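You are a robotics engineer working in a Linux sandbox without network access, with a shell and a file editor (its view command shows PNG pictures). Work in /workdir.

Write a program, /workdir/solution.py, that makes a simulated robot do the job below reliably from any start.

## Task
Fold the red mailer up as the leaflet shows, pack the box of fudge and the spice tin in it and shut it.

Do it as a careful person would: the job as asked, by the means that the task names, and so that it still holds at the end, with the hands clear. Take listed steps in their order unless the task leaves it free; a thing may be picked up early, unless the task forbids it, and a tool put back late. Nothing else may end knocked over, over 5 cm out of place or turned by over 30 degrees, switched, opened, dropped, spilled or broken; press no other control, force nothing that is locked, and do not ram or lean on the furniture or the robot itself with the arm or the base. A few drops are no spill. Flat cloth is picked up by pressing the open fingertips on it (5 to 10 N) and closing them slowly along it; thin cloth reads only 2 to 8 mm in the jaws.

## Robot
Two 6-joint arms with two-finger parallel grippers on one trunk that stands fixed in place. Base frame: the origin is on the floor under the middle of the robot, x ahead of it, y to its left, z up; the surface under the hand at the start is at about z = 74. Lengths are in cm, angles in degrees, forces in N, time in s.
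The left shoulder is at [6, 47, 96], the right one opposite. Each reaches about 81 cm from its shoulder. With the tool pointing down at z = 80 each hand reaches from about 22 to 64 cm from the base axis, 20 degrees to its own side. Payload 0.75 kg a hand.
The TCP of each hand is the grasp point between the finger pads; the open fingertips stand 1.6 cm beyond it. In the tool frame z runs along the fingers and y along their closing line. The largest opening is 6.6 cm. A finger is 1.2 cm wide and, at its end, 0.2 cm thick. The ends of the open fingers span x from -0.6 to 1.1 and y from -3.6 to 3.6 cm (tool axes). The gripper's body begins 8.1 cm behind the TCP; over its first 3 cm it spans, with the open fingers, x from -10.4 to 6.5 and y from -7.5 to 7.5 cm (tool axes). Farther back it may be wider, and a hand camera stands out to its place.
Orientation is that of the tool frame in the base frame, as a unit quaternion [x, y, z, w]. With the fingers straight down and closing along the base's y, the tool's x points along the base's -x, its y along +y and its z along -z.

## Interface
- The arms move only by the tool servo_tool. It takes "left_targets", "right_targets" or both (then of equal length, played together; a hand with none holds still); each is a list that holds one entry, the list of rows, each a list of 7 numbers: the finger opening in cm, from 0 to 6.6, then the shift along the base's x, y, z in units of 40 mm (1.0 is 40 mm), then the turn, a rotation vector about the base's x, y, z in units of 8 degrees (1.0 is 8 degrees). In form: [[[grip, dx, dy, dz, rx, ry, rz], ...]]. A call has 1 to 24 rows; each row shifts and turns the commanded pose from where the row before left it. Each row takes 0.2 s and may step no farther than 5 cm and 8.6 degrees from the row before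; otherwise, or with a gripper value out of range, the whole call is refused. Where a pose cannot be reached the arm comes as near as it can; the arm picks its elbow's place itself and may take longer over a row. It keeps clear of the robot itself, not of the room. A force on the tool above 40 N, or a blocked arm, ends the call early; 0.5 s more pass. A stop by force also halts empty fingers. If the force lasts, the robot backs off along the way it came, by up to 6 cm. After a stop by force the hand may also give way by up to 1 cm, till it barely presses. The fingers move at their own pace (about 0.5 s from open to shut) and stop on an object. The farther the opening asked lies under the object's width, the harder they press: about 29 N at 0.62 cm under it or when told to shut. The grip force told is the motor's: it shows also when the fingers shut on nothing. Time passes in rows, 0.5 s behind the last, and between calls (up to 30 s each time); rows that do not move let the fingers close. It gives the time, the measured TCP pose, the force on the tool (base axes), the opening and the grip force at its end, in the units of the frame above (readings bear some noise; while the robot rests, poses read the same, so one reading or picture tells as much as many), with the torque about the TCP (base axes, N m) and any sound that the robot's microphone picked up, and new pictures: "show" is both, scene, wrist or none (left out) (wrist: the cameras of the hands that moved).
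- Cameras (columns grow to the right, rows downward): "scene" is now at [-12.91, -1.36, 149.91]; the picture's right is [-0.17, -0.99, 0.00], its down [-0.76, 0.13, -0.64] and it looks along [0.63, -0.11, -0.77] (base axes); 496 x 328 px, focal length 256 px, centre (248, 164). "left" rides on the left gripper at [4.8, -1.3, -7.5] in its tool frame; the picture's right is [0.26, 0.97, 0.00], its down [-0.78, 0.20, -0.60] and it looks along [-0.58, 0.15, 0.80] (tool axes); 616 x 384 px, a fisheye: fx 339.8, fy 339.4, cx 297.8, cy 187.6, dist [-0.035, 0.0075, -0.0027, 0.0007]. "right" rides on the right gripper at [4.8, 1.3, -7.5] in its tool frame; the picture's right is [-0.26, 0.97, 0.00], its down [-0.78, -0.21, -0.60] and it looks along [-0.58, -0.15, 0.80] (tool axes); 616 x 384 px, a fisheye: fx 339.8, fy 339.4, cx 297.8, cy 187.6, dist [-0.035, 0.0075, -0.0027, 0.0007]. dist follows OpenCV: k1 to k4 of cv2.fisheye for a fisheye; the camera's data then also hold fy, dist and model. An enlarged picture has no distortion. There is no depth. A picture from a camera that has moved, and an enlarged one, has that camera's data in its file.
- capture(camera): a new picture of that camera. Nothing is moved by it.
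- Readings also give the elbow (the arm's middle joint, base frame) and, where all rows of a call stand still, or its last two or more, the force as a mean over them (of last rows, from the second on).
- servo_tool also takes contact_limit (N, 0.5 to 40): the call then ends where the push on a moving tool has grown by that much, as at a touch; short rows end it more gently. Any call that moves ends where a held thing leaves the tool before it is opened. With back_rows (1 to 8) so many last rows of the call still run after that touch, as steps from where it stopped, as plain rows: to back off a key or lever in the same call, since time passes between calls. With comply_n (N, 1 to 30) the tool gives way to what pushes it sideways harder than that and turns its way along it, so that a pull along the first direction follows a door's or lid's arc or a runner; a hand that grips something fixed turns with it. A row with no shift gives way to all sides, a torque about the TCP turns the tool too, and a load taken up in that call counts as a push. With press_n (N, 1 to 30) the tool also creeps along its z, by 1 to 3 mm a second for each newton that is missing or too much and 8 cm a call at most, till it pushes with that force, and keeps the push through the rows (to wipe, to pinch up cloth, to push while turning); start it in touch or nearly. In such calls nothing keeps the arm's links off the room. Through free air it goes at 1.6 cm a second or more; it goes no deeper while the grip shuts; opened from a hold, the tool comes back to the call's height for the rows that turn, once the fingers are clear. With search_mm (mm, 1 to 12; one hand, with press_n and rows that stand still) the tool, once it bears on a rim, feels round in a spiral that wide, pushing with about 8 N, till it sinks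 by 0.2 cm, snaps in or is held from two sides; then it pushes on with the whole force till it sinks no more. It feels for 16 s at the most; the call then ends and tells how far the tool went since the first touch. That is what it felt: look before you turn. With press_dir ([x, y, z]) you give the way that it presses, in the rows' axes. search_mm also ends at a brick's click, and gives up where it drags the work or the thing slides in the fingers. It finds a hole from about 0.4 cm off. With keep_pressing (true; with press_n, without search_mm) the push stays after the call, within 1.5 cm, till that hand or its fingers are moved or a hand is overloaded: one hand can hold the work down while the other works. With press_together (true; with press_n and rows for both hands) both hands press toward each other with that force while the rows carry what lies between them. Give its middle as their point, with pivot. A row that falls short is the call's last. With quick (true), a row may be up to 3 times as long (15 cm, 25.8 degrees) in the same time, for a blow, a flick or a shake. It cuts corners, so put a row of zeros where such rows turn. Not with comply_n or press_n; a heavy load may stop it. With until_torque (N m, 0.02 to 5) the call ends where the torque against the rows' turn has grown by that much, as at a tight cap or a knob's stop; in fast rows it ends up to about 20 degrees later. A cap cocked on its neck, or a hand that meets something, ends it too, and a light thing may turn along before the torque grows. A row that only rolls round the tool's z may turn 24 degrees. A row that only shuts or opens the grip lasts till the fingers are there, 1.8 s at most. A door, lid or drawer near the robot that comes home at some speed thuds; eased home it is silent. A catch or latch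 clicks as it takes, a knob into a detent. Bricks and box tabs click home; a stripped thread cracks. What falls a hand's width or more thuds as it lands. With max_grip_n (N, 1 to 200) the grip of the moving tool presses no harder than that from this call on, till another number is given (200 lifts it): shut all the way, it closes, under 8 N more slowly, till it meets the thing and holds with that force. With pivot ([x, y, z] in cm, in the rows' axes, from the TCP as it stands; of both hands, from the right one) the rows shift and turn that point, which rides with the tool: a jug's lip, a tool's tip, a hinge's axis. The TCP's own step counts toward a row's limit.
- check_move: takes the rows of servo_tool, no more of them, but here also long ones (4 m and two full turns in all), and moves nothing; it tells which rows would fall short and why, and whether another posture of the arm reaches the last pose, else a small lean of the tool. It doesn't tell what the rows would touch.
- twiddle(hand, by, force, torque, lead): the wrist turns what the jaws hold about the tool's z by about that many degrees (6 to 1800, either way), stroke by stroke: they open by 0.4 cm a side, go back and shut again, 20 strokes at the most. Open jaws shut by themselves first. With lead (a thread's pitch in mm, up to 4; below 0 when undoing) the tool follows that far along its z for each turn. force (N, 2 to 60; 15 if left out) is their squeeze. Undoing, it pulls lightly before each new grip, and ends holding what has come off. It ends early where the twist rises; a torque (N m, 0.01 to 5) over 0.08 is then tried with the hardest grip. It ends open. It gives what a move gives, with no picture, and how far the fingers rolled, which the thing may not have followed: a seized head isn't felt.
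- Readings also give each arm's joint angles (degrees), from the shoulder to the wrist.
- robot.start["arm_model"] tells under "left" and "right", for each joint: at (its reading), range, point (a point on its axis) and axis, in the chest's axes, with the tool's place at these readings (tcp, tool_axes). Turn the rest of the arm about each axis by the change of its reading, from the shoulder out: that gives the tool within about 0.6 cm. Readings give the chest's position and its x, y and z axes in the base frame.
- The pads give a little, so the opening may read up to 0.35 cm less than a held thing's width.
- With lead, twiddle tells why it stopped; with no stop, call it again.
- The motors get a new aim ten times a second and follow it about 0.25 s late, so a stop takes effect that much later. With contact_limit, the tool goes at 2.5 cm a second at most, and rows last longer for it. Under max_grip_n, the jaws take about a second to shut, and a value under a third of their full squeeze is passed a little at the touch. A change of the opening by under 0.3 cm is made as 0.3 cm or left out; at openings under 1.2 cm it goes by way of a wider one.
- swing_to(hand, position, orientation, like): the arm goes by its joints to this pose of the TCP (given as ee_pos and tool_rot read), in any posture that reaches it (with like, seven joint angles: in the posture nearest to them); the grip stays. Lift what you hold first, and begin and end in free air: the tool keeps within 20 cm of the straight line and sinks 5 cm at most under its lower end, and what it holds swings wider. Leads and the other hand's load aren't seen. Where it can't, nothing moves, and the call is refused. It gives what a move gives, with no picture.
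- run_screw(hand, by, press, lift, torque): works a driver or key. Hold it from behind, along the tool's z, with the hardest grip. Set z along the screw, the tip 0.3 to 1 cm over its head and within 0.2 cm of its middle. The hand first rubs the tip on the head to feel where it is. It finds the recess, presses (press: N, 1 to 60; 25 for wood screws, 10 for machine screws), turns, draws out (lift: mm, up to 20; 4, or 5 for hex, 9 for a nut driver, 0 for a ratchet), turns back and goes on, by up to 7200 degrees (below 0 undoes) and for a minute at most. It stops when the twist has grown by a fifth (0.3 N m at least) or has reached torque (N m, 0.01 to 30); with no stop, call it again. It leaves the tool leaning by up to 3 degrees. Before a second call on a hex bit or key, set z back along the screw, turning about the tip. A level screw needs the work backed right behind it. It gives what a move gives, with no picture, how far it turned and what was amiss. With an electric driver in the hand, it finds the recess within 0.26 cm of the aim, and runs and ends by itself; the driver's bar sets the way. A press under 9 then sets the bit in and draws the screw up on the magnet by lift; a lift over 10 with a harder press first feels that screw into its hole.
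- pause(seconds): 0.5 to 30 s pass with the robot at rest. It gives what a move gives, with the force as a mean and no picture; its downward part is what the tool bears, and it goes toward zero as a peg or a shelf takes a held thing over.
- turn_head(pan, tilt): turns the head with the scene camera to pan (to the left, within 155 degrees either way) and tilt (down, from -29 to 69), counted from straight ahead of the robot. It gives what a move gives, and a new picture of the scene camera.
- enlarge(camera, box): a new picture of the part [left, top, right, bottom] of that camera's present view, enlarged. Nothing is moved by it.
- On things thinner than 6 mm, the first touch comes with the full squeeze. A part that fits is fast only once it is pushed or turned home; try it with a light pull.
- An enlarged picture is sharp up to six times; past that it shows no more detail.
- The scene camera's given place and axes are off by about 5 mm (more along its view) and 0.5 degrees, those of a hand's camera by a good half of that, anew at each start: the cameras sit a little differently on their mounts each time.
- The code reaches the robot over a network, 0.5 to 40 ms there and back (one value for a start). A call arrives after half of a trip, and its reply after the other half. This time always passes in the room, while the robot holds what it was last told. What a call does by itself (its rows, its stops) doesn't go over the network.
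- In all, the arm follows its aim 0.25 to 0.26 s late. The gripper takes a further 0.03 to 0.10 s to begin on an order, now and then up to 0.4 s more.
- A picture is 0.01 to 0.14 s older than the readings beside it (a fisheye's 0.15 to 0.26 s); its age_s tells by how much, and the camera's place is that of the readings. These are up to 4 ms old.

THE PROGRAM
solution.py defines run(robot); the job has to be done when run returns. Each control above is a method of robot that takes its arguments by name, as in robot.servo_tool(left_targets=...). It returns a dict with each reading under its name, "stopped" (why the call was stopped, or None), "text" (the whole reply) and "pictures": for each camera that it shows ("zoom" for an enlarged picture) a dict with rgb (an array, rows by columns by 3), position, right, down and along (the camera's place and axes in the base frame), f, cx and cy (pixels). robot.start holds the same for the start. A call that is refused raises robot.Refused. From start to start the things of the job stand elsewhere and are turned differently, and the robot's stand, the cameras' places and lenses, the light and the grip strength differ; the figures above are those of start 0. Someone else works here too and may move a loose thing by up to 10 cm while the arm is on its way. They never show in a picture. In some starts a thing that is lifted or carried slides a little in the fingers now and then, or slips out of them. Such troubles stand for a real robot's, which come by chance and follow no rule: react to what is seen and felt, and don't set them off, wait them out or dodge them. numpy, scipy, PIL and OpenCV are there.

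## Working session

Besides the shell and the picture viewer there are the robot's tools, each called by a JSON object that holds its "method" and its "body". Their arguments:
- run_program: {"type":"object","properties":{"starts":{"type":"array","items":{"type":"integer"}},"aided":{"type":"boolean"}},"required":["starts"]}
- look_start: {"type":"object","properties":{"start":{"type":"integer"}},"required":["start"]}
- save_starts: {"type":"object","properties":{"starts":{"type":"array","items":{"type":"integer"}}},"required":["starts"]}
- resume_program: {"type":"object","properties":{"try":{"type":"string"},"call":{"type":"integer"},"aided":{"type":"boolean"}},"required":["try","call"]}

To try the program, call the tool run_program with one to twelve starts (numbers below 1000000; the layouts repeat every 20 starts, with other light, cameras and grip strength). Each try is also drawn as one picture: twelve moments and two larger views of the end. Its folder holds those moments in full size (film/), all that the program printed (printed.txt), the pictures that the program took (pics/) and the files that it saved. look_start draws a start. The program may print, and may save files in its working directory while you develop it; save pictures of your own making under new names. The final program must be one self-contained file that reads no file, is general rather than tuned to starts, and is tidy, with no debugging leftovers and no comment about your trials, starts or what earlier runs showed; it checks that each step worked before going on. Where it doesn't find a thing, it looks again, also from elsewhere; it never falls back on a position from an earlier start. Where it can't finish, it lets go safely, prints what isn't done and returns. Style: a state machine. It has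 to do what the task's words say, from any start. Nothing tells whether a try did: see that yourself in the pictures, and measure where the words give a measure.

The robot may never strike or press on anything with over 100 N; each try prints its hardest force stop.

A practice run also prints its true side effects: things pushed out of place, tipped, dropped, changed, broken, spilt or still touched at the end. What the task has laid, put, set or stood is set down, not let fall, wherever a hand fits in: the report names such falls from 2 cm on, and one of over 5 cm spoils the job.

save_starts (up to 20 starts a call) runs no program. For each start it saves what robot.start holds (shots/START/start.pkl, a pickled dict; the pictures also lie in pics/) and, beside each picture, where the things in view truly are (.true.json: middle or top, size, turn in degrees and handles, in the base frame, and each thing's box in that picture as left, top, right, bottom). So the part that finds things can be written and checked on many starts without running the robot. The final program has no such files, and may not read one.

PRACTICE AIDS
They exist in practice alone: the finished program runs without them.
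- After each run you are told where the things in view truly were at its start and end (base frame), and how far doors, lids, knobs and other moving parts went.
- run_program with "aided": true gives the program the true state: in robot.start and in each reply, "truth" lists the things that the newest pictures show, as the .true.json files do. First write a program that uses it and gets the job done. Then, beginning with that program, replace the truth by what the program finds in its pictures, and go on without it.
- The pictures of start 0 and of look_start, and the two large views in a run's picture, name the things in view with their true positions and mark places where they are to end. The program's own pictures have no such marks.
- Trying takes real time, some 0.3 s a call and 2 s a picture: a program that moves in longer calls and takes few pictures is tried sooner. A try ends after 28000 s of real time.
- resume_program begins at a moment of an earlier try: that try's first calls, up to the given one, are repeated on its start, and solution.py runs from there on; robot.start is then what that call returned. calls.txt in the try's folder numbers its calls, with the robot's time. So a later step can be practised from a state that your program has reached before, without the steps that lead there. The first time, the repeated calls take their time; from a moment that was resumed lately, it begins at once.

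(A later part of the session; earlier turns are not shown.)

```bash
cd /workdir && cat src/c_model.py src/d_calib.py src/e_eyes.py dev/aid.py dev/aid2.py dev/build.sh dev/log.sh dev/watchdog.py dev/off.py
```

```text
# --------------------------------------------------------------------------
# The mailer: panels of the blank in its own axes (u across, v toward the lid)
# --------------------------------------------------------------------------
CARD = 0.28
SIDES = {"L": -1.0, "R": 1.0}


def build_panels():
    """name: (parent, point on the crease, crease axis, outline)."""

    def both(half):
        return half + [(-u, v) for u, v in half[::-1]]

    panels = {
        "base": (None, None, None, both([(8.83, -5.4), (8.83, 5.4)])),
        "front": ("base", (0, -5.4), (-1, 0), both([(0.4, -10.85), (0.85, -11.2), (1.1, -11.9), (8.48, -11.9), (8.48, -5.4)])),
        "back": ("base", (0, 5.4), (1, 0), both([(8.48, 5.4), (8.48, 11.9)])),
        "lid": ("back", (0, 11.9), (1, 0), both([(7.75, 11.9), (7.75, 22.38)])),
        "flap": ("lid", (0, 22.38), (1, 0),
                 both([(7.25, 22.38), (7.25, 26.1), (7.05, 27.0), (6.6, 27.65), (5.95, 28.1), (5.1, 28.28)])),
    }
    ear = [(8.48, 5.75), (13.1, 5.75), (13.45, 6.1), (13.45, 10.1), (11.0, 11.55), (8.48, 11.65)]
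    wing = [(7.75, 12.2), (8.6, 12.35), (9.7, 12.85), (11.0, 13.85), (12.2, 15.1), (13.3, 16.55), (13.3, 19.8), (7.75, 21.75)]
    for side, s in SIDES.items():
        for name, parent, outline in (
            ("back ear", "back", ear),
            ("front ear", "front", [(u, -v) for u, v in ear]),
            ("outer", "base", [(8.83, -5.52), (15.33, -5.52), (15.33, 5.52), (8.83, 5.52)]),
            ("top", "outer " + side, [(15.33, -5.12), (16.02, -5.12), (16.02, 5.12), (15.33, 5.12)]),
            ("inner", "top " + side, [(16.02, -5.12), (22.28, -4.85), (22.28, 4.85), (16.02, 5.12)]),
            ("wing", "lid", wing),
        ):
            panels[f"{name} {side}"] = (parent, (s * outline[0][0], 0), (0, -s), [(s * u, v) for u, v in outline])
    return panels


PANELS = build_panels()


def outline_edges(outline):
    """(start, end, outward normal) of each edge of an outline."""
    outline = np.array(outline, float)
    turn = np.sign(cv2.contourArea(outline.astype("f4"), True))
    return [(a, b, turn * unit([b[1] - a[1], a[0] - b[0]])) for a, b in zip(outline, np.roll(outline, -1, 0))]


def edge_samples(step=0.45):
    """Panel number, place and outward normal of points along all panels' edges, the tabs left out."""
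    rows = [(k, *(a + (b - a) * f), 0.0, *normal, 0.0)
            for k, panel in enumerate(PANELS.values()) for a, b, normal in outline_edges(panel[3])
            for count in [max(1, int(np.linalg.norm(b - a) / step))] for f in (np.arange(count) + 0.5) / count]
    rows = np.array([row for row in rows if not (abs(row[1]) > 22 and 1.5 < abs(row[2]) < 4.2)])
    return rows[:, 0].astype(int), rows[:, 1:4], rows[:, 4:]


def outline_grid(outline, step=0.8):
    """Points spread over a panel and along its edges."""
    outline = np.array(outline, "f4")
    grid = np.stack(np.meshgrid(*[np.linspace(a, b, 2 + int((b - a) / step)) for a, b in zip(outline.min(0), outline.max(0))]), -1)
    inside = [p for p in grid.reshape(-1, 2).tolist() if cv2.pointPolygonTest(outline, p, True) > -0.01]
    return np.pad(np.concatenate([inside, outline]), ((0, 0), (0, 1)))


EDGE_PANEL, EDGE_POINT, EDGE_NORMAL = edge_samples()
PANEL_GRID = {name: outline_grid(panel[3]) for name, panel in PANELS.items()}
PANEL_BOUNDS = [np.array([(*normal, -normal @ a) for a, _, normal in outline_edges(cv2.convexHull(np.array(panel[3], "f4"))[:, 0])])
                for panel in PANELS.values()]


class Mailer:
    """Where the mailer lies and how far each crease is folded."""

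    def __init__(self, x, y, yaw, angles=None):
        self.x, self.y, self.yaw = x, y, yaw
        self.angles = dict.fromkeys(PANELS, 0.0) | (angles or {})

    @property
    def axes(self):
        return rot_z(self.yaw)

    def at(self, u, v, height=0.0):
        return np.array([self.x, self.y, TABLE]) + self.axes @ [u, v, height]

    def changed(self, shift=(0.0, 0.0, 0.0), angles=None):
        return Mailer(self.x + shift[0], self.y + shift[1], self.yaw + shift[2], self.angles | (angles or {}))

    def panel_poses(self):
        """For each panel, (R, t) that take its flat mid-plane points to the base frame."""
        poses = {}
        for name, (parent, point, axis, _) in PANELS.items():
            if parent is None:
                poses[name] = (self.axes, self.at(0, 0, CARD / 2))
            elif self.angles[name] == 0:
                poses[name] = poses[parent]
            else:
                R, t = poses[parent]
                fold, crease = from_rotvec(self.angles[name] * np.array([*axis, 0.0])), np.array([*point, 0.0])
                poses[name] = (R @ fold, t + R @ (crease - fold @ crease))
        return poses

    def edges(self, eye, which=slice(None)):
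        """Points, tangents and outward normals of the panels' edges, on the faces turned to an eye."""
        R, t = (np.array(part)[EDGE_PANEL[which]] for part in zip(*self.panel_poses().values()))
        points, normals = np.einsum("nij,nj->ni", R, EDGE_POINT[which]) + t, np.einsum("nij,nj->ni", R, EDGE_NORMAL[which])
        face = R[:, :, 2] * np.sign(((eye - points) * R[:, :, 2]).sum(1, keepdims=True))
        return points + face * CARD / 2, np.cross(face, normals), normals

    def ray_hits(self, eye, points):
        """For each panel and ray from an eye through a point: where they meet (1 is at the point), or infinity."""
        hits = []
        for (R, t), bounds in zip(self.panel_poses().values(), PANEL_BOUNDS):
            origin, rays = (eye - t) @ R, (points - eye) @ R
            reach = (np.sign(origin[2]) * CARD / 2 - origin[2]) / (rays[:, 2] + 1e-12)
            inside = ((origin[:2] + reach[:, None] * rays[:, :2]) @ bounds[:, :2].T + bounds[:, 2]).max(1) <= 0
            hits.append(np.where(inside & (reach > 0), reach, np.inf))
        return np.array(hits)

    def silhouette(self, eye):
        """Which edge points have no other panel just beyond them, as seen from an eye."""
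        points, tangents, normals = self.edges(eye)
        across = np.cross(points - eye, tangents)
        across /= np.linalg.norm(across, axis=1, keepdims=True)
        slant = (across * normals).sum(1, keepdims=True)
        free = np.isinf(self.ray_hits(eye, points + 0.4 * np.sign(slant) * across)).all(0)
        return np.flatnonzero(free & (np.abs(slant[:, 0]) > 0.15))

    def clearance(self, poses, panels=None):
        """How near a hand comes, in any of some poses, to the panels that stand up."""
        points = [PANEL_GRID[name] @ R.T + t for name, (R, t) in self.panel_poses().items()
                  if R[2, 2] < 0.95 and (panels is None or name in panels)]
        return min(distance_to_hand(np.concatenate(points), pose) for pose in poses) - CARD / 2 if points else np.inf

# --------------------------------------------------------------------------
# Cameras and calibration against the flat blank
# --------------------------------------------------------------------------
def project(camera, points):
    """Pixel places of points."""
    d = np.asarray(points) - camera["position"]
    x, y, z = d @ camera["right"], d @ camera["down"], d @ camera["along"]
    if camera.get("model") == "fisheye":
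        r = np.hypot(x, y) + 1e-9
        angle = np.arctan2(r, z)
        scale = angle * np.polyval([*camera["dist"][::-1], 1.0], angle * angle) / r
        return np.stack([camera["cx"] + camera["f"] * x * scale, camera["cy"] + camera["fy"] * y * scale], -1) - 0.5
    z = np.maximum(z, 1e-3)
    return np.stack([camera["cx"] + camera["f"] * x / z, camera["cy"] + camera["f"] * y / z], -1) - 0.5


def shifted(camera, x):
    """The camera moved by x[:3] and turned about its own place by the rotation vector x[3:]."""
    R = from_rotvec(x[3:])
    return {**camera, "position": np.asarray(camera["position"]) + x[:3],
            **{axis: R @ np.asarray(camera[axis]) for axis in ("right", "down", "along")}}


def in_axes(camera, p, R):
    """The camera as given in the axes R that stand at p."""
    return {**camera, "position": R.T @ (camera["position"] - p), **{axis: R.T @ camera[axis] for axis in ("right", "down", "along")}}


def sample(image, xy):
    return cv2.remap(image, xy[..., 0].astype("f4"), xy[..., 1].astype("f4"), cv2.INTER_LINEAR,
                     borderMode=cv2.BORDER_CONSTANT, borderValue=np.nan)


def is_red(rgb):
    return (rgb[..., 0] - rgb[..., 1] > 0.22 * (rgb[..., 0] + rgb[..., 1] + 20)) & (rgb[..., 2] > 0.55 * rgb[..., 1])


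def is_green(rgb):
    return (rgb[..., 1] > 1.06 * rgb[..., 0]) & (rgb[..., 1] > 0.92 * rgb[..., 2]) & (rgb[..., 1] > 45)


def is_hand(rgb):
    return (np.ptp(rgb, axis=-1) < 0.3 * rgb.max(-1) + 6) & (rgb.max(-1) < 125) & ~is_green(rgb)


def is_backdrop(rgb):
    return (rgb[..., 0] - rgb[..., 1] < 0.08 * (rgb[..., 0] + rgb[..., 1] + 20)) & ~is_hand(rgb)


def redness(rgb):
    return ((rgb[..., :1] - rgb[..., 1:2]) / (rgb[..., :1] + rgb[..., 1:2] + 20)) * 150


def smoothed(picture):
    return {**picture, **{key: np.array(picture[key], float) for key in ("position", "right", "down", "along")},
            "image": cv2.GaussianBlur(picture["rgb"].astype("f4"), (0, 0), 0.7)}


def find_edges(camera, points, tangents, outward, reach, inside, outside, measure=None):
    """Search across some edges for a step from one kind of colour to another.

    Returns which of the points have one, where it lies in the picture, and the direction across it.
    """
    start = project(camera, points)
    along = project(camera, points + 0.02 * tangents) - start
    across = np.stack([along[:, 1], -along[:, 0]], 1) / (np.linalg.norm(along, axis=1, keepdims=True) + 1e-9)
    across *= np.sign(((project(camera, points + 0.02 * outward) - start) * across).sum(1, keepdims=True))
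    steps = np.arange(-reach - 3, reach + 3.1, 0.5)
    colours = sample(camera["image"], start[:, None] + steps[None, :, None] * across[:, None])
    values = measure(colours) if measure else colours
    k = np.arange(len(steps) - 12)
    score = np.nan_to_num(np.linalg.norm(values[:, k + 8] - values[:, k + 4], axis=-1))
    score *= inside(colours[:, k]) * outside(colours[:, k + 12]) * np.exp(-0.5 * (steps[k + 6] / (0.8 * reach)) ** 2)
    found = np.flatnonzero(score.max(1) > 6)
    best = score.argmax(1)[found]
    part = values[found[:, None], best[:, None] + np.arange(13)]
    rise = part[:, :1] - part[:, -1:]
    share = np.clip(((part - part[:, -1:]) * rise).sum(-1) / ((rise * rise).sum(-1) + 1e-9), 0, 1)
    return found, start[found] + (steps[best] + 0.5 * (np.nansum(share, 1) - 0.5))[:, None] * across[found], across[found]


def fit_to_edges(camera, rim, reaches, doubt, *colours):
    """The shift of a camera that lays a rim (points, tangents, outward) on its edges, and the fit's weight matrix."""
    x = np.zeros(6)
    for reach in reaches:
        found, edge, across = find_edges(shifted(camera, x), *rim, reach, *colours)
        if len(found) < 28:
            return None
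        blur = max(0.5, reach / 10)
        x, weight, errors = robust_fit(lambda y: ((project(shifted(camera, y), rim[0][found]) - edge) * across).sum(1) / blur,
                                       x, doubt, (4, 2))
    return (x, weight) if np.median(np.abs(errors)) < 1.4 else None


def finger_rim():
    """The edges of the open fingers' ends, in tool axes."""
    rim = []
    for s in (-1, 1):
        for start, way, outward, lengths in (
            ((-0.08, 3.3, 1.6), (1, 0, 0), (0, 0, 1), np.linspace(0.2, 0.85, 6)),
            ((-0.1, 3.3, 1.6), (-0.36, 0.1, -1), (-1, 0, 0), np.linspace(0.3, 4.5, 12)),
            ((0.86, 3.6, 1.6), (0.203, 0.43, -1), (1, 0, 0), np.linspace(0.4, 3.0, 8)),
        ):
            rim += [np.array([np.add(start, np.multiply(way, d)), way, outward]) * [1, s, 1] for d in lengths]
    return tuple(np.swapaxes(rim, 0, 1))


def find_mount(hand, views):
    """How a hand's camera sits on its mount, from the open fingers in its pictures."""
    fits = [fit_to_edges(in_axes(picture, *forward(hand, q)), finger_rim(), (24, 16, 10, 6, 4, 3),
                         [0.25] * 3 + [0.25] * 3, is_hand, lambda rgb: ~is_hand(rgb)) for q, picture in views]
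    fits = [fit[0] for fit in fits if fit is not None]
    return np.median(fits, 0) if fits else np.zeros(6)


def fit_to_blank(camera, blank, reaches=(45, 40, 30, 20, 12, 8, 5, 4, 4), doubt=(3, 3, 3, 6, 6, 6)):
    rim = blank.edges(camera["position"], blank.silhouette(camera["position"]))
    return fit_to_edges(camera, rim, reaches, doubt, is_red, is_green, redness)


def camera_change(camera, other):
    """The shift that takes one camera's place and axes to another's."""
    axes = [np.column_stack([c[axis] for axis in ("right", "down", "along")]) for c in (camera, other)]
    return np.r_[other["position"] - camera["position"], to_rotvec(axes[1] @ axes[0].T)]


def calibrate(rig, views, blank):
    """Find the arms' errors, the scene camera's error and the blank's place from (camera name, joints, picture) views.

    Returns the blank, the scene camera's shift and how many views of each camera agree with them.
    """
    fitted = []
    for name, q, picture in views:
        fit = fit_to_blank(picture, blank, *([(24, 16, 12, 8, 5, 4), [2.0] * 6] if name == "scene" else []))
        if fit is not None:
            spread = 2 * np.linalg.inv(fit[1]) + np.diag([0.03**2] * 3 + [0.1**2] * 3)
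            fitted.append((name, q, picture, fit[0], np.linalg.cholesky(np.linalg.inv(spread)).T))
    mounts = {hand: find_mount(hand, [view[1:] for view in views if view[0] == hand]) for hand in HANDS}
    doubt = np.r_[np.tile([0.7, 0.7, 0.7, 2.5, 2.5, 3] + [0.3] * 3 + [0.15] * 3 + [0.15] * 3, 2), [0.5] * 6, 2.0, 2.0, 3.0]

    def misfit(x):
        for hand, own in zip(HANDS, (x[:15], x[15:30])):
            rig[hand].zero, rig[hand].base, rig[hand].tool = own[:6], own[6:9], own[9:12]
            rig[hand].mount = mounts[hand] + np.r_[0, 0, 0, own[12:]]
        out, turn = [], rot_z(x[38])
        for name, q, picture, seen, weight in fitted:
            camera = shifted(picture, x[30:36]) if name == "scene" else rig[name].camera(picture, q)
            camera = in_axes(camera, blank.at(0, 0) + [x[36], x[37], 0] - turn @ blank.at(0, 0), turn)
            out.append(weight @ (camera_change(picture, camera) - seen))
        return np.concatenate(out)

    x, _, errors = robust_fit(misfit, np.zeros(39), doubt, (100, 10, 3))
    errors = np.abs(errors).reshape(-1, 6).max(1)
    good = {name: sum(f[0] == name and e < 6 for f, e in zip(fitted, errors)) for name in (*HANDS, "scene")}
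    return blank.changed(x[36:]), x[30:36], good


def track(mailer, cameras, doubts, slack, loose):
    """Fit the mailer's silhouette to some pictures.

    doubts: how far each camera may be off; slack: how far the mailer may have moved (cm);
    loose: how far some creases may be off. Returns the mailer, each camera's shift and its count of fitting edge points.
    """
    names, first = list(loose), 3 + len(loose)
    doubt = np.concatenate([[slack, slack, 5 * slack], list(loose.values()), *doubts])

    def state(y):
        return (mailer.changed(y[:3], {name: mailer.angles[name] + d for name, d in zip(names, y[3:])}),
                [shifted(camera, shift) for camera, shift in zip(cameras, y[first:].reshape(-1, 6))])

    def misfit(y):
        m, seen = state(y)
        return np.concatenate([((project(camera, m.edges(camera["position"], which)[0]) - edge) * across).sum(1) / blur
                               for camera, (which, edge, across) in zip(seen, matches)])

    x = np.zeros(len(doubt))
    for reach in [r for r in (2.4, 1.8, 1.3, 0.9, 0.6, 0.4, 0.25, 0.15, 0.15) if r <= max(0.6, 1.5 * slack)]:
        m, seen = state(x)
        matches, blur = [], max(1.0, 4 * reach)
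        for camera in seen:
            which = m.silhouette(camera["position"])
            rim = m.edges(camera["position"], which)
            pixels = reach * camera["f"] / np.percentile(np.linalg.norm(rim[0] - camera["position"], axis=1), 25)
            found, edge, across = find_edges(camera, *rim, int(np.clip(pixels, 3, 45)), is_red, is_backdrop, redness)
            matches.append((which[found], edge, across))
        x, _, errors = robust_fit(misfit, x, doubt, (1.5,))
    errors = np.split(np.abs(errors), np.cumsum([len(match[0]) for match in matches]))
    return state(x)[0], x[first:].reshape(-1, 6), [int((e < 1.5).sum()) for e in errors[:-1]]


class Eyes:
    """The cameras, with their errors taken out."""

    def __init__(self, rig):
        self.rig = rig
        self.head = smoothed(rig.reply["pictures"]["scene"])
        self.shift = np.zeros(6)

    def scene(self):
        self.head = smoothed(self.rig.call("capture", camera="scene")["pictures"]["scene"])
        return shifted(self.head, self.shift)

    def zoom(self, centre, radius):
        """An enlarged picture round a point."""
        camera, (rows, columns) = shifted(self.head, self.shift), self.head["rgb"].shape[:2]
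        x, y = project(camera, centre)
        r = camera["f"] * radius / ((centre - camera["position"]) @ camera["along"])
        box = [max(0, x - 1.5 * r), max(0, y - r), min(columns, x + 1.5 * r), min(rows, y + r)]
        picture = self.rig.call("enlarge", camera="scene", box=[int(round(b)) for b in box])["pictures"]["zoom"]
        return shifted(smoothed(picture), self.shift)

    def hand(self, hand):
        picture = smoothed(self.rig.call("capture", camera=hand)["pictures"][hand])
        return self.rig[hand].camera(picture, self.rig[hand].q)

    def calibrate(self, blank):
        """Look at the flat blank from several sides with both hands; returns where it lies."""
        rig, centre = self.rig, blank.at(0, 2)
        views = []
        for roll, inward, forward_, height in ((0, 0, 0, 90), (55, 0, 10, 86), (55, 25, -10, 88), (-35, 10, -15, 85), (-35, -15, 15, 89)):
            goals = {}
            for hand in HANDS:
                s = -MIRROR[hand]
                R = rot_x(-s * inward) @ rot_y(forward_) @ rot_z(-s * roll) @ tool_frame(-UP, [0, 1, 0])
                p = np.array([centre[0] - 1 - 3 * (roll < 0), centre[1] + s * (16 if roll > 0 else 12), height])
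                for _ in range(30):
                    if rig[hand].can_reach([(p, R, OPEN)], 6):
                        break
                    p = p + unit((np.array([36, 26 * s, height]) - p))
                goals[hand] = (p, R, OPEN)
            rig.travel(goals, settle=2, show="wrist")
            views += [(hand, rig[hand].q.copy(), smoothed(rig.reply["pictures"][hand])) for hand in HANDS]
        self.shift = np.zeros(6)
        views.append(("scene", None, self.zoom(blank.at(0, 7), 24)))
        blank, self.shift, good = calibrate(rig, views, blank)
        if min(good["left"], good["right"]) < 3 or not good["scene"]:
            raise Trouble("could not calibrate the cameras on the blank")
        return blank

    def follow_mailer(self, mailer, hands=(), slack=0.8, loose=None):
        """Where the mailer is now; each hand that looks also corrects its own place."""
        cameras = [self.zoom(mailer.at(0, 5, 2), 20)] + [self.hand(hand) for hand in hands]
        doubts = [[0.03] * 6] + [[0.2] * 3 + [0.15] * 3] * len(hands)
        mailer, shifts, counts = track(mailer, cameras, doubts, slack, loose or {})
        for hand, camera, shift in zip(hands, cameras[1:], shifts[1:]):
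            arm = self.rig[hand]
            arm.base = arm.base + shift[:3] + np.cross(np.radians(shift[3:]), arm.tips - camera["position"])
        self.last = (shifts, counts)
        return mailer

# ---- development aids
import os, pickle, json
np.set_printoptions(precision=2, suppress=True, linewidth=220)
NUM=int(os.getcwd().split('start')[-1].split('_')[0]) if 'start' in os.getcwd() else 0
NAMES={'front wall':'front','back wall':'back','lid':'lid','tuck flap':'flap'}
for _w,_s in (('left','L'),('right','R')):
    for _a,_b in (('back ear','back ear'),('front ear','front ear'),('outer wall','outer'),('wall top','top'),('inner wall','inner'),('lid wing','wing')): NAMES[f'{_w} {_a}']=f'{_b} {_s}'
def truth(r): return {NAMES.get(t['name'].replace('red mailer ',''),t['name']):t for t in r.get('truth',[])}
def true_mailer(r):
    T=truth(r); m=T['red mailer']; return Mailer(*m['centre'][:2],m['yaw'],{n:t['now'] for n,t in T.items() if 'now' in t})
SEEN={}
def f1(v,n=1): return '('+' '.join(f'{x:.{n}f}' for x in np.atleast_1d(v))+')'
def report(r,tag=''):
    T=truth(r); o=tag
    if 'red mailer' in T:
        m=T['red mailer']; M=(*m['centre'],m['yaw'],m['tilt'])
        if SEEN.get('M')!=M: o+=f" || M={M}"; SEEN['M']=M
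    for n in sorted(T):
        if 'now' in T[n] and abs(T[n]['now']-SEEN.get(n,0))>0.6: o+=f" | {n} {T[n]['now']}"; SEEN[n]=T[n]['now']
    print(o)
def say(rig,tag='',hands=HANDS):
    o=f"{tag} t={rig.time}"
    for h in hands:
        a=rig[h]; p=a.tips
        if np.linalg.norm(p-SEEN.get(h,0))>0.12 or abs(a.width-SEEN.get(h+'g',0))>0.15:
            o+=f" | {h[0]} {f1(p-[0,0,TABLE],2)} e{f1(a.pose[0]-a.target[0],2)} F{f1(a.force,0)} g{a.width:.2f}"; SEEN[h]=p; SEEN[h+'g']=a.width
    return o

def true_angles(self,r):
    T=truth(r); self.T=T; A={n:t['now'] for n,t in T.items() if 'now' in t}
    self.mailer.angles.update({n:(a if abs(a)>0.3 else 0.0) for n,a in A.items()})
def _note(self,tag,pic=()):
    o=say(self.rig,tag); self.eyes.zoom(self.mailer.at(0,4,3),17); report(self.rig.reply,o); true_angles(self,self.rig.reply)
    for h in pic: self.eyes.hand(h); true_angles(self,self.rig.reply)
_look=Moves.look
def _look2(self,*hands,**k):
    old=self.mailer; m=_look(self,*hands,**k); sh,cnt=self.eyes.last; T=truth(self.rig.reply).get('red mailer',{})
    print(f"   look {hands} -> {m.x:.2f} {m.y:.2f} {m.yaw:.1f} moved {m.x-old.x:.2f} {m.y-old.y:.2f} {m.yaw-old.yaw:.1f} n={cnt}",*[s for s in sh[1:]],{n:round(float(m.angles[n]),1) for n in k.get('loose') or {}},'true',T.get('centre'),T.get('yaw'))
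    return m
Moves.note=_note; Moves.look=_look2
def begin(robot):
    rig=Rig(robot) if robot.start['t']==0 else None; f=f'/workdir/dev/state/{NUM}.pkl'
    if rig:
        J=Moves(rig); J.mailer=J.eyes.calibrate(true_mailer(robot.start)); os.makedirs('/workdir/dev/state',exist_ok=True)
        print('calibrated',[(rig[h].zero,rig[h].base) for h in HANDS],J.mailer.x,J.mailer.y,J.mailer.yaw)
        return rig,J
    S=pickle.load(open(f'/workdir/dev/state/{NUM}_{robot.start["t"]:.1f}.pkl','rb'))
    rig=Rig(robot); rig.reply={**robot.start,'pictures':{'scene':S['head']}}; J=Moves(rig); J.eyes.shift=S['shift']
    for h in HANDS:
        for k,v in S['arms'][h].items(): setattr(rig[h],k,v)
        rig[h].read(robot.start); rig[h].goal=rig[h].q.copy(); rig[h].learn()
    J.mailer=Mailer(*S['mailer']); J.__dict__.update(S.get('extra',{})); CALLS[0]=S['calls']
    return rig,J
CALLS=[0]
def mark(J,tag):
    rig=J.rig; m=J.mailer; rig.call('pause',seconds=0.5); t=rig.reply['t']; print('#### MARK',tag,'t',t,'call',CALLS[0])
    S=dict(head={k:v for k,v in J.eyes.head.items() if k!='image'},shift=J.eyes.shift,mailer=(m.x,m.y,m.yaw,m.angles),calls=CALLS[0],
           arms={h:{k:getattr(rig[h],k) for k in ('zero','base','tool','mount','grip','lag')} for h in HANDS},
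           extra={k:v for k,v in J.__dict__.items() if isinstance(v,(int,float,str,dict,list,tuple,np.ndarray)) and k!='T'})
    for dt in (-0.1,0,0.1): pickle.dump(S,open(f'/workdir/dev/state/{NUM}_{t+dt:.1f}.pkl','wb'))
_call=Rig.call
def _logged(self,tool,**a):
    r=_call(self,tool,**a); CALLS[0]+=1
    odd=[l for l in r.get('text','').split('\n') if l.strip() and not any(l.startswith(k) for k in ('t:','left_','right_','chest','head','left joints','right joints','picture','stops so far')) and 'it has an f, cx' not in l and l.strip()!='taken']
    if odd or globals().get('VERBOSE'):
        hs=[h for h in HANDS if h+'_targets' in a]
        print(f"   [{tool} t={r.get('t')} rows={len(a[hs[0]+'_targets'][0]) if hs else 0}]",*[f"{h[0]} tips={self[h].tips} F={self[h].force} g={self[h].width}" for h in hs],*['\n      >> '+l[:400] for l in odd])
    return r
Rig.call=_logged
#!/bin/bash
cd /workdir; cat src/[a-y]_*.py dev/aid.py dev/aid2.py "$@" dev/watchdog.py > solution.py; python3 -m py_compile solution.py && echo built
#!/bin/bash
# log.sh RUNDIR [from-mark]
f=/workdir/runs/$1/log.txt
if [ -n "$2" ]; then sed -n "/MARK $2/,\$p" $f; else cat $f; fi | grep -v -e '^   look' -e '^  File' -e '^ t=[0-9.]*$' -e '^    [a-zA-Z~^(]' -e '^     *[~^]' | cut -c1-${W:-220}

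# ---- development watchdog
import signal, faulthandler, sys, traceback
_run=run
def run(robot):
    real=sys.stdout; sys.stdout=open('log.txt','w',buffering=1)
    limit=globals().get('WALL',900)
    def boom(*a): raise TimeoutError('wall limit')
    try:
        signal.signal(signal.SIGALRM,boom); signal.alarm(limit)
    except ValueError: print('no alarm')
    try: faulthandler.dump_traceback_later(limit+90,exit=True,file=open('hang.txt','w'))
    except Exception as e: print('no faulthandler',e)
    try: _run(robot)
    except BaseException: traceback.print_exc(file=sys.stdout)
    finally:
        signal.alarm(0); faulthandler.cancel_dump_traceback_later()
        if 'finish' in globals(): finish()
    sys.stdout.close(); sys.stdout=real
# offline helper: Moves on a nominal robot
import glob,pickle,itertools,sys,json
exec(''.join(open(f).read() for f in sorted(glob.glob('/workdir/src/[a-y]_*.py'))))
np.set_printoptions(precision=2,suppress=True,linewidth=200)
class R0: start=pickle.load(open('/workdir/shots/0/start.pkl','rb'))
rig=Rig(R0); J=Moves(rig); J.mailer=Mailer(*WORK_PLACE)
```

View /workdir/start0/pics/000_scene.png

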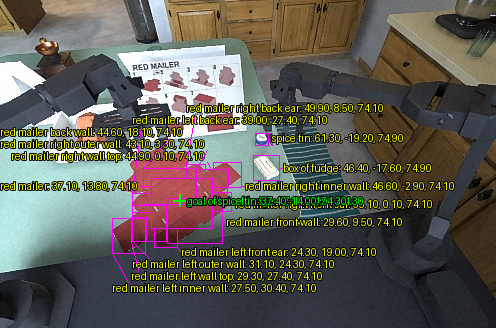

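```bash
cd /workdir && W=260 dev/log.sh 028_start13 "ear L" | grep -v "^      risen"; echo; echo ======; W=260 dev/log.sh 028_start20 "ear L" | grep -v "^      risen"
```

```text
#### MARK ear L t 345.9 call 262
ear pinched t=362.4 | l (30.80 31.73 19.85) e(-0.18 0.20 -0.02) F(2 -1 -1) g3.20 | r (43.35 -4.23 1.87) e(-0.22 -0.10 -0.67) F(5 6 -0) g0.18 || M=(34.6, 4.0, 74.2, -90.0, 0) | back ear R 90.0
back wall t=366.0 | r (41.37 -4.35 4.14) e(0.06 -0.20 -0.32) F(3 3 1) g0.18 || M=(34.4, 3.9, 74.3, -90.0, 1) | back 35.6
ear pinched t=380.0 | l (40.88 12.76 4.13) e(0.02 0.04 -0.34) F(4 -4 1) g0.18 | r (41.27 -4.26 4.42) e(-0.06 -0.11 -0.04) F(2 1 0) g0.18 || M=(34.2, 4.0, 74.4, -90.0, 3) | back 34.0 | back ear L 89.8
handed t=383.2 | r (41.18 -4.38 13.33) e(0.00 0.00 0.00) F(0 -1 -2) g2.38 || M=(34.3, 4.0, 74.4, -90.0, 3)
back wall t=393.3 | l (36.91 12.81 3.94) e(0.06 0.10 -0.28) F(1 1 1) g0.18 | r (32.97 -7.81 13.28) e(-0.06 -0.05 0.02) F(2 3 -1) g2.68 || M=(33.6, 4.1, 74.2, -89.0, 0) | back 86.6 | back ear L 88.7
straddling t=398.8 | r (34.77 -4.29 0.80) e(0.00 0.00 0.00) F(-0 -0 2) g1.24 || M=(33.6, 4.1, 74.1, -89.0, 0) | front ear R 100.2
clamped t=404.0 | r (34.95 -4.15 0.54) e(0.00 0.00 0.00) F(-8 -9 19) g0.20 || M=(33.6, 4.1, 74.1, -88.0, 0) | back ear R 92.9 | front ear R 93.9
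#### MARK back t 405.1 call 298
released t=408.4 | l (36.87 13.03 13.66) e(0.00 0.00 0.00) F(0 0 -2) g2.38 | r (35.07 -3.97 0.53) e(0.12 0.15 -0.01) F(-4 -7 19) g0.19 || M=(33.5, 4.2, 74.2, -87.0, 0) | back 87.2 | back ear L 88.1
lifted t=427.9 | l (31.54 21.96 5.49) e(0.00 0.00 0.00) F(-4 6 4) g4.67 || M=(33.5, 4.2, 74.1, -86.0, 0) | inner L 39.1 | top L 12.6
let go t=429.8 | l (31.29 26.06 5.80) e(0.00 0.00 0.00) F(2 -2 -2) g4.58 || M=(33.5, 4.2, 74.2, -86.0, 0) | inner L 14.1 | top L -1.2
lifted t=445.2 | l (31.68 20.84 4.78) e(0.00 0.00 0.00) F(-0 4 -2) g4.61 | r (35.20 -3.92 0.53) e(0.25 0.21 -0.01) F(-3 -5 18) g0.19 || M=(33.5, 4.3, 74.1, -86.0, 0) | inner L 42.9 | outer L 4.8 | top L 13.3
led t=447.4 | l (31.74 18.46 6.09) e(0.14 0.24 -0.02) F(-1 5 1) g4.61 || M=(33.5, 4.3, 74.2, -86.0, 0) | inner L 61.0 | outer L 10.3 | top L 14.0
inner wall pinched t=449.8 | l (31.52 20.26 4.22) e(0.35 0.08 0.55) F(1 3 7) g0.20 | inner L 91.6 | outer L -0.1 | top L 0.1
drawn t=451.9 | l (31.44 19.94 6.42) e(0.23 0.50 -0.17) F(0 5 -3) g0.19 || M=(33.5, 4.3, 74.2, -85.0, 0) | inner L 69.5 | outer L 16.6 | top L 5.4
drawn t=453.9 | l (31.64 17.84 9.18) e(0.25 0.75 -0.01) F(-3 11 6) g0.26 || M=(33.5, 4.3, 74.1, -85.0, 0) | inner L 48.7 | outer L 43.8 | top L 4.4
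drawn t=455.9 | l (32.06 13.36 11.41) e(0.38 -0.22 1.08) F(-1 4 12) g0.20 | back ear L 89.4 | inner L 5.4 | outer L 89.2 | top L -4.3
side raised t=468.3 | l (31.52 17.11 14.35) e(0.00 0.00 0.00) F(-0 -1 -1) g5.10 || M=(33.5, 4.3, 74.2, -85.0, 0) | inner L 29.3 | outer L 50.3 | top L 1.0
#### MARK side L t 469.4 call 358
behind the side wall t=474.6 | l (29.51 24.41 8.55) e(0.00 0.00 0.00) F(-1 2 -0) g6.60
upright t=477.6 | l (31.08 14.21 10.31) e(-0.07 0.05 -0.01) F(-2 3 -0) g6.59 | inner L 40.2 | outer L 84.9 | top L 3.3
over t=479.0 | l (31.58 12.68 9.42) e(0.02 -0.03 0.07) F(-2 2 2) g6.59 | inner L 50.6 | outer L 88.7 | top L 5.2
over t=481.2 | l (31.98 11.13 6.36) e(-0.02 -0.14 0.15) F(0 1 3) g6.59 || M=(33.5, 4.3, 74.1, -85.0, 0) | inner L 80.9 | outer L 90.4 | top L 11.2
down t=483.4 | l (31.93 11.25 3.69) e(0.04 -0.13 0.22) F(-1 2 2) g4.49 | r (35.28 -3.82 0.55) e(0.32 0.30 -0.00) F(-3 -4 21) g0.19 | back ear L 90.7 | front ear L 97.9 | inner L 119.8 | outer L 89.8
   [servo_tool t=485.6 rows=7] l tips=[31.79 12.34 76.49] F=[-1.3  2.7  3.5] g=2.05 
      >> stopped in row 7 (left hand): the held thing left the tool; the commanded pose is now the measured one
down t=486.6 | l (31.81 12.33 2.57) e(0.08 -0.24 0.29) F(2 -2 -2) g2.06 || M=(33.5, 4.3, 74.2, -85.0, 0) | back ear L 90.0 | front ear L 89.9 | inner L 127.7 | top L 36.1
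   [servo_tool t=488.0 rows=3] l tips=[31.83 12.77 76.16] F=[ 1.  -1.4  0.2] g=1.54 
      >> stopped in row 3 (left hand): the held thing left the tool; the commanded pose is now the measured one
deep t=489.6 | l (32.00 12.65 2.25) e(0.29 -0.24 0.65) F(-3 5 5) g1.42 || M=(33.6, 4.3, 74.1, -85.0, 0) | inner L 123.8 | outer L 90.4 | top L 48.8
rolled t=491.6 | l (32.09 12.92 2.21) e(0.38 0.01 0.61) F(-2 8 9) g0.80 || M=(33.6, 4.3, 74.1, -86.0, 0) | inner L 121.5 | top L 58.0
#### MARK roll L t 492.7 call 381
held t=495.6 || M=(33.7, 4.3, 74.1, -86.0, 0) | inner L 120.4 | top L 59.1
released t=499.2 | l (32.34 12.40 2.15) e(0.19 -0.47 -0.05) F(-3 7 18) g0.82 | r (34.93 -3.85 12.36) e(0.00 0.00 0.00) F(0 0 -2) g2.39 || M=(33.8, 3.8, 74.2, -86.0, 0)
lifted t=520.4 | l (32.50 12.29 2.15) e(0.34 -0.57 -0.05) F(-3 6 18) g0.82 | r (34.26 -12.67 5.51) e(0.00 0.00 0.00) F(-2 -4 -0) g4.62 || M=(34.0, 3.7, 74.1, -86.0, 0) | inner L 119.4 | inner R 47.2 | outer R 2.6 | top L 60.2 | top R 13.8
let go t=522.6 | r (34.58 -17.57 5.57) e(0.00 0.00 0.00) F(2 2 -2) g4.58 || M=(34.0, 3.6, 74.2, -86.0, 0) | inner R 20.1 | outer R -0.8 | top R 0.3
lifted t=534.9 | l (32.59 12.17 2.13) e(0.43 -0.68 -0.07) F(-2 7 18) g0.82 | r (34.27 -12.38 4.68) e(0.00 0.00 0.00) F(0 -3 -1) g4.62 || M=(34.1, 3.6, 74.1, -86.0, 0) | back 86.4 | inner R 51.3 | outer R 1.7 | top R 12.5
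led t=537.1 | r (34.27 -10.01 6.13) e(0.10 -0.17 0.02) F(-2 -5 2) g4.62 || M=(34.1, 3.5, 74.2, -86.0, 0) | inner R 65.0 | outer R 11.0 | top R 13.6
inner wall pinched t=539.5 | r (34.44 -12.07 4.27) e(0.40 -0.23 0.60) F(1 -2 8) g0.22 || M=(34.1, 3.6, 74.2, -86.0, 0) | inner R 93.4 | outer R -0.2 | top R 0.2
drawn t=541.7 | r (34.28 -11.81 6.17) e(0.32 -0.70 -0.42) F(1 -6 -2) g0.19 | inner R 73.8 | outer R 14.4 | top R 5.2
drawn t=543.6 | r (34.16 -9.65 9.12) e(0.36 -0.89 -0.07) F(-4 -12 7) g0.29 || M=(34.1, 3.6, 74.1, -86.0, 0) | inner R 52.2 | outer R 42.6 | top R 4.4
drawn t=545.6 | r (33.86 -5.06 11.45) e(0.27 0.18 1.12) F(-4 -6 9) g0.19 | back ear R 93.7 | inner R 4.1 | outer R 90.6 | top R -3.5
side raised t=558.1 | r (33.75 -8.86 14.07) e(0.00 0.00 0.00) F(0 1 -3) g5.05 || M=(34.1, 3.5, 74.2, -86.0, 0) | back 85.7 | front ear R 96.2 | inner L 118.6 | inner R 30.3 | top L 61.0 | top R 0.6
#### MARK side R t 559.2 call 442
behind the side wall t=564.0 | r (34.44 -8.82 11.86) e(0.00 0.00 0.00) F(-2 -3 0) g6.55 | outer R 50.6
upright t=565.0 | r (34.21 -6.33 10.33) e(0.10 -0.05 0.04) F(-1 -3 1) g6.56 | back ear R 97.8 | inner R 32.1 | outer R 56.2 | top R 1.5
over t=566.4 | r (34.24 -4.81 9.36) e(0.03 0.01 0.04) F(-2 -3 2) g6.56 || M=(34.2, 3.5, 74.2, -86.0, 0) | inner R 35.7 | outer R 66.0 | top R 2.3
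over t=568.5 | r (34.39 -3.26 6.28) e(0.07 0.12 0.07) F(0 -2 2) g6.56 | inner R 30.6 | outer R 79.8 | top R 1.4
down t=570.7 | l (32.64 12.05 2.11) e(0.48 -0.79 -0.09) F(-2 5 17) g0.82 | r (34.58 -3.50 3.90) e(0.33 0.02 0.42) F(-3 -7 7) g4.55 || M=(34.2, 3.4, 74.1, -86.0, 0) | inner R 39.3 | outer R 84.2 | top R 0.2
down t=572.7 | r (34.80 -4.28 3.40) e(0.45 0.40 1.11) F(-4 -6 11) g3.85 | inner R 55.6 | outer R 79.6 | top R -0.6
deep t=573.9
rolled t=575.9 | back 85.1
#### MARK roll R t 577.0 call 463

======
#### MARK ear L t 352.0 call 273
ear pinched t=368.7 | l (30.65 31.85 19.70) e(-0.21 0.22 0.04) F(0 -1 -1) g3.20 | r (43.19 -3.84 2.03) e(-0.06 0.09 -0.52) F(5 6 -0) g0.20 || M=(33.3, 5.0, 74.2, -88.0, 0) | back ear R 89.6
back wall t=372.4 | r (41.12 -3.91 4.13) e(0.12 0.06 -0.33) F(2 3 0) g0.20 || M=(32.0, 5.0, 74.6, -89.0, 5) | back 12.1
ear pinched t=386.2 | l (40.09 13.21 4.20) e(0.10 0.12 -0.27) F(4 -3 -0) g0.20 | r (41.12 -4.06 4.32) e(0.11 -0.09 -0.15) F(2 2 -2) g0.20 || M=(32.0, 4.9, 74.7, -89.0, 6) | back 10.5 | back ear L 90.3
handed t=389.2 | r (41.26 -3.95 13.36) e(0.00 0.00 0.00) F(-0 -0 -2) g2.41 || M=(31.9, 4.9, 74.8, -89.0, 6) | back 9.4
back wall t=399.4 | l (36.02 12.95 4.02) e(0.05 -0.07 -0.21) F(1 -2 2) g0.20 | r (31.93 -7.29 13.41) e(-0.12 0.00 0.06) F(1 4 -1) g2.69 || M=(27.5, 4.8, 74.7, -88.0, 6) | back 8.1
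straddling t=404.8 | l (35.91 13.04 3.86) e(-0.06 0.01 -0.36) F(1 0 1) g0.20 | r (32.63 -4.70 1.13) e(0.00 0.00 0.00) F(-1 -1 3) g1.16 || M=(27.3, 4.8, 74.7, -88.0, 3) | back 9.7 | back ear L 88.3 | back ear R 88.2 | outer R 1.6
   [servo_tool t=405.5 rows=6] r tips=[32.64 -4.68 75.09] F=[-0.5 -0.4  3.6] g=1.16 
      >> right hand out of reach, approached as far as the arm can: row 1 (row 1: the arm would meet the robot's body; short by 0.0 cm and 0.0 degrees)
   [servo_tool t=406.6 rows=10] r tips=[32.69 -4.58 74.95] F=[-0.7  0.   2.4] g=0.0 
      >> right hand out of reach, approached as far as the arm can: row 2 (row 2: the arm would meet the robot's body; short by 0.0 cm and 0.0 degrees)
clamped t=406.6 | r (32.69 -4.58 0.95) e(0.00 0.00 0.00) F(-1 0 2) g0.00 | back ear R 84.5 | outer R 2.3
   [pause t=407.4 rows=0] 
      >> stopped (right hand): the arm was blocked (arm near the robot's body); the commanded pose is now the measured one
#### MARK back t 407.4 call 309
   [servo_tool t=408.0 rows=5] l tips=[35.88 13.07 77.82] F=[ 0.8  0.1 -1. ] g=0.2 
      >> stopped in row 1 (right hand): the arm was blocked (arm near the robot's body); the commanded pose is now the measured one
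Traceback (most recent call last):
<run_path>.Trouble: stopped in row 1 (right hand): the arm was blocked (arm near the robot's body); the commanded pose is now the measured one
```

```bash
cd /workdir && cat dev/mont.py; ls runs/028_start20/pics | tail -20; ls runs/028_start13/pics | sed -n '95,140p'; python3 dev/mont.py /tmp/m.png 3 0.6 runs/028_start20/pics/317_zoom.png runs/028_start20/pics/319_zoom.png runs/028_start20/pics/327_zoom.png runs/028_start13/pics/306_zoom.png runs/028_start13/pics/308_zoom.png runs/028_start13/pics/315_zoom.png
```

```text
import sys,cv2,numpy as np,os
# usage: mont.py out cols scale files...
out=sys.argv[1]; cols=int(sys.argv[2]); sc=float(sys.argv[3]); fs=sys.argv[4:]
ims=[cv2.imread(f) for f in fs]
ims=[cv2.resize(i,None,fx=sc,fy=sc,interpolation=cv2.INTER_CUBIC if sc>1 else cv2.INTER_AREA) for i in ims]
H=max(i.shape[0] for i in ims); W=max(i.shape[1] for i in ims)
rows=(len(ims)+cols-1)//cols
M=np.zeros((rows*H,cols*W,3),np.uint8)
for k,(i,f) in enumerate(zip(ims,fs)):
    cv2.putText(i,os.path.basename(f)[:-4],(3,14),0,0.5,(0,255,255),1)
    M[k//cols*H:k//cols*H+i.shape[0],k%cols*W:k%cols*W+i.shape[1]]=i
cv2.imwrite(out,M)
317_zoom.json
317_zoom.png
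319_zoom.json
319_zoom.png
320_zoom.json
320_zoom.png
327_zoom.json
327_zoom.png
330_zoom.json
330_zoom.png
334_zoom.json
334_zoom.png
335_zoom.json
335_zoom.png
340_zoom.json
340_zoom.png
344_zoom.json
344_zoom.png
345_right.json
345_right.png
156_zoom.json
156_zoom.png
158_zoom.json
158_zoom.png
160_zoom.json
160_zoom.png
161_zoom.json
161_zoom.png
164_zoom.json
164_zoom.png
167_zoom.json
167_zoom.png
170_zoom.json
170_zoom.png
171_zoom.json
171_zoom.png
180_zoom.json
180_zoom.png
185_zoom.json
185_zoom.png
186_right.json
186_right.png
203_zoom.json
203_zoom.png
205_zoom.json
205_zoom.png
207_zoom.json
207_zoom.png
208_right.json
208_right.png
223_zoom.json
223_zoom.png
226_zoom.json
226_zoom.png
228_zoom.json
228_zoom.png
231_zoom.json
231_zoom.png
232_right.json
232_right.png
233_zoom.json
233_zoom.png
245_zoom.json
245_zoom.png
249_zoom.json
249_zoom.png
```

View /tmp/m.png

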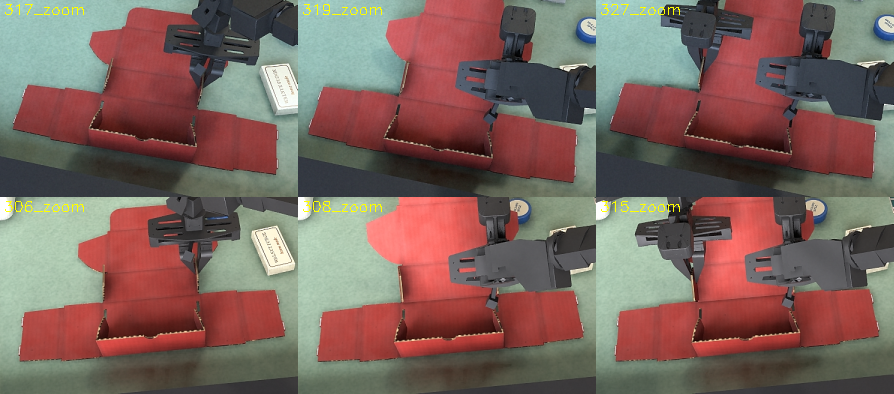

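```bash
cd /workdir && grep -il -e click -e sound -e thud runs/*/calls.txt runs/*/log.txt runs/*/printed.txt 2>/dev/null | head; sed -n '376,383p' runs/028_start13/calls.txt | cut -c1-400; ls runs/028_start13; grep -h -i -e click -e sound -e thud runs/*/log.txt runs/*/printed.txt | sort | uniq -c | head; python3 - <<'E'
import pickle
s=pickle.load(open('/workdir/shots/0/start.pkl','rb')); print(s.keys()); 
import json
T=json.load(open('/workdir/shots/0/pics/000_scene.true.json')) if False else None
import glob
f=glob.glob('/workdir/shots/0/**/*scene*.true.json',recursive=True)[0]
for t in json.load(open(f)):
    if any(k in t['name'] for k in ('left wall top','left inner','left outer','goal','lid','flap')) or t['name']=='red mailer': print(t)
E
```

```text
376 489.6 s servo_tool
377 489.6 s enlarge
378 491.6 s servo_tool
379 491.6 s enlarge
380 491.7 s capture
381 492.7 s pause
382 495.6 s servo_tool
383 495.7 s enlarge
calls.txt
film
film.png
hang.txt
log.txt
pics
printed.txt
solution.py
dict_keys(['stopped', 'text', 't', 'left_ee_pos', 'left_tool_rot', 'left_wrist_force', 'left_torque', 'left_grip_width', 'left_grip_force', 'left_joint angles', 'left_elbow', 'right_ee_pos', 'right_tool_rot', 'right_wrist_force', 'right_torque', 'right_grip_width', 'right_grip_force', 'right_joint angles', 'right_elbow', 'chest position', 'chest axes', 'head pan, tilt', 'pictures', 'arm_model'])Traceback (most recent call last):
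  File "<stdin>", line 8, in <module>
  File "<stdin>", line 8, in <genexpr>
TypeError: string indices must be integers, not 'str'
```

```bash
cd /workdir && python3 - <<'E'
import json,glob
f=glob.glob('/workdir/shots/0/**/*scene*.true.json',recursive=True)[0]
D=json.load(open(f)); print(type(D), list(D)[:5])
T=D['things'] if 'things' in D else list(D.values())[0]
for t in T:
    if not isinstance(t,dict): print(t); continue
    if 'right' in t['name']: continue
    print({k:v for k,v in t.items() if k!='box'})
E
cat runs/028_start13/printed.txt | head -60 | cut -c1-600
```

```text
<class 'dict'> ['time_s', 'things']
{'name': 'red mailer', 'centre': [37.1, 13.8, 74.1], 'size': [17.6, 10.8, 0.3], 'yaw': -60.0, 'tilt': 0, 'foot_top_z': [74.0, 74.3]}
{'name': 'box of fudge', 'centre': [46.4, -17.6, 74.9], 'size': [9.8, 5.2, 1.9], 'yaw': 20.0, 'tilt': 0, 'foot_top_z': [74.0, 75.9]}
{'name': 'red mailer inside', 'top': [37.4, 14.0, 74.3], 'size': [13.2, 8.1], 'yaw': -60.0}
{'name': 'spice tin', 'centre': [61.3, -19.2, 74.9], 'size': [5.6, 5.6, 1.9], 'yaw': -130.0, 'tilt': 0, 'foot_top_z': [74.0, 75.9]}
{'name': 'red mailer front wall', 'centre': [29.6, 9.5, 74.1], 'moves': 'turns', 'axis': [-0.5, 0.87, 0.0], 'pivot': [32.4, 11.1, 74.1], 'now': 0.0, 'shut_open': [90.0, 0.0]}
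{'name': 'red mailer left front ear', 'centre': [24.3, 19.0, 74.1], 'handles': [[23.7, 20.7, 74.1]], 'moves': 'turns', 'axis': [0.87, 0.5, 0.0], 'pivot': [25.3, 16.8, 74.1], 'now': -0.0, 'shut_open': [90.0, 0.0]}
{'name': 'red mailer left outer wall', 'centre': [31.1, 24.3, 74.1], 'moves': 'turns', 'axis': [0.87, 0.5, 0.0], 'pivot': [32.7, 21.4, 74.1], 'now': -0.0, 'shut_open': [90.0, 0.0]}
{'name': 'red mailer left wall top', 'centre': [29.3, 27.4, 74.1], 'moves': 'turns', 'axis': [0.87, 0.5, 0.0], 'pivot': [29.4, 27.1, 74.1], 'now': 0.0, 'shut_open': [90.0, 0.0]}
{'name': 'red mailer back wall', 'centre': [44.6, 18.1, 74.1], 'moves': 'turns', 'axis': [0.5, -0.87, 0.0], 'pivot': [41.8, 16.4, 74.1], 'now': -0.0, 'shut_open': [90.0, 0.0]}
{'name': 'red mailer left back ear', 'centre': [39.0, 27.4, 74.1], 'handles': [[37.8, 28.8, 74.1]], 'moves': 'turns', 'axis': [0.87, 0.5, 0.0], 'pivot': [40.4, 25.5, 74.1], 'now': 0.0, 'shut_open': [90.0, 0.0]}
{'name': 'red mailer left inner wall', 'centre': [27.5, 30.4, 74.1], 'handles': [[26.3, 32.5, 74.1]], 'moves': 'turns', 'axis': [0.87, 0.5, 0.0], 'pivot': [29.1, 27.7, 74.1], 'now': 0.0, 'shut_open': [90.0, 0.0]}
```

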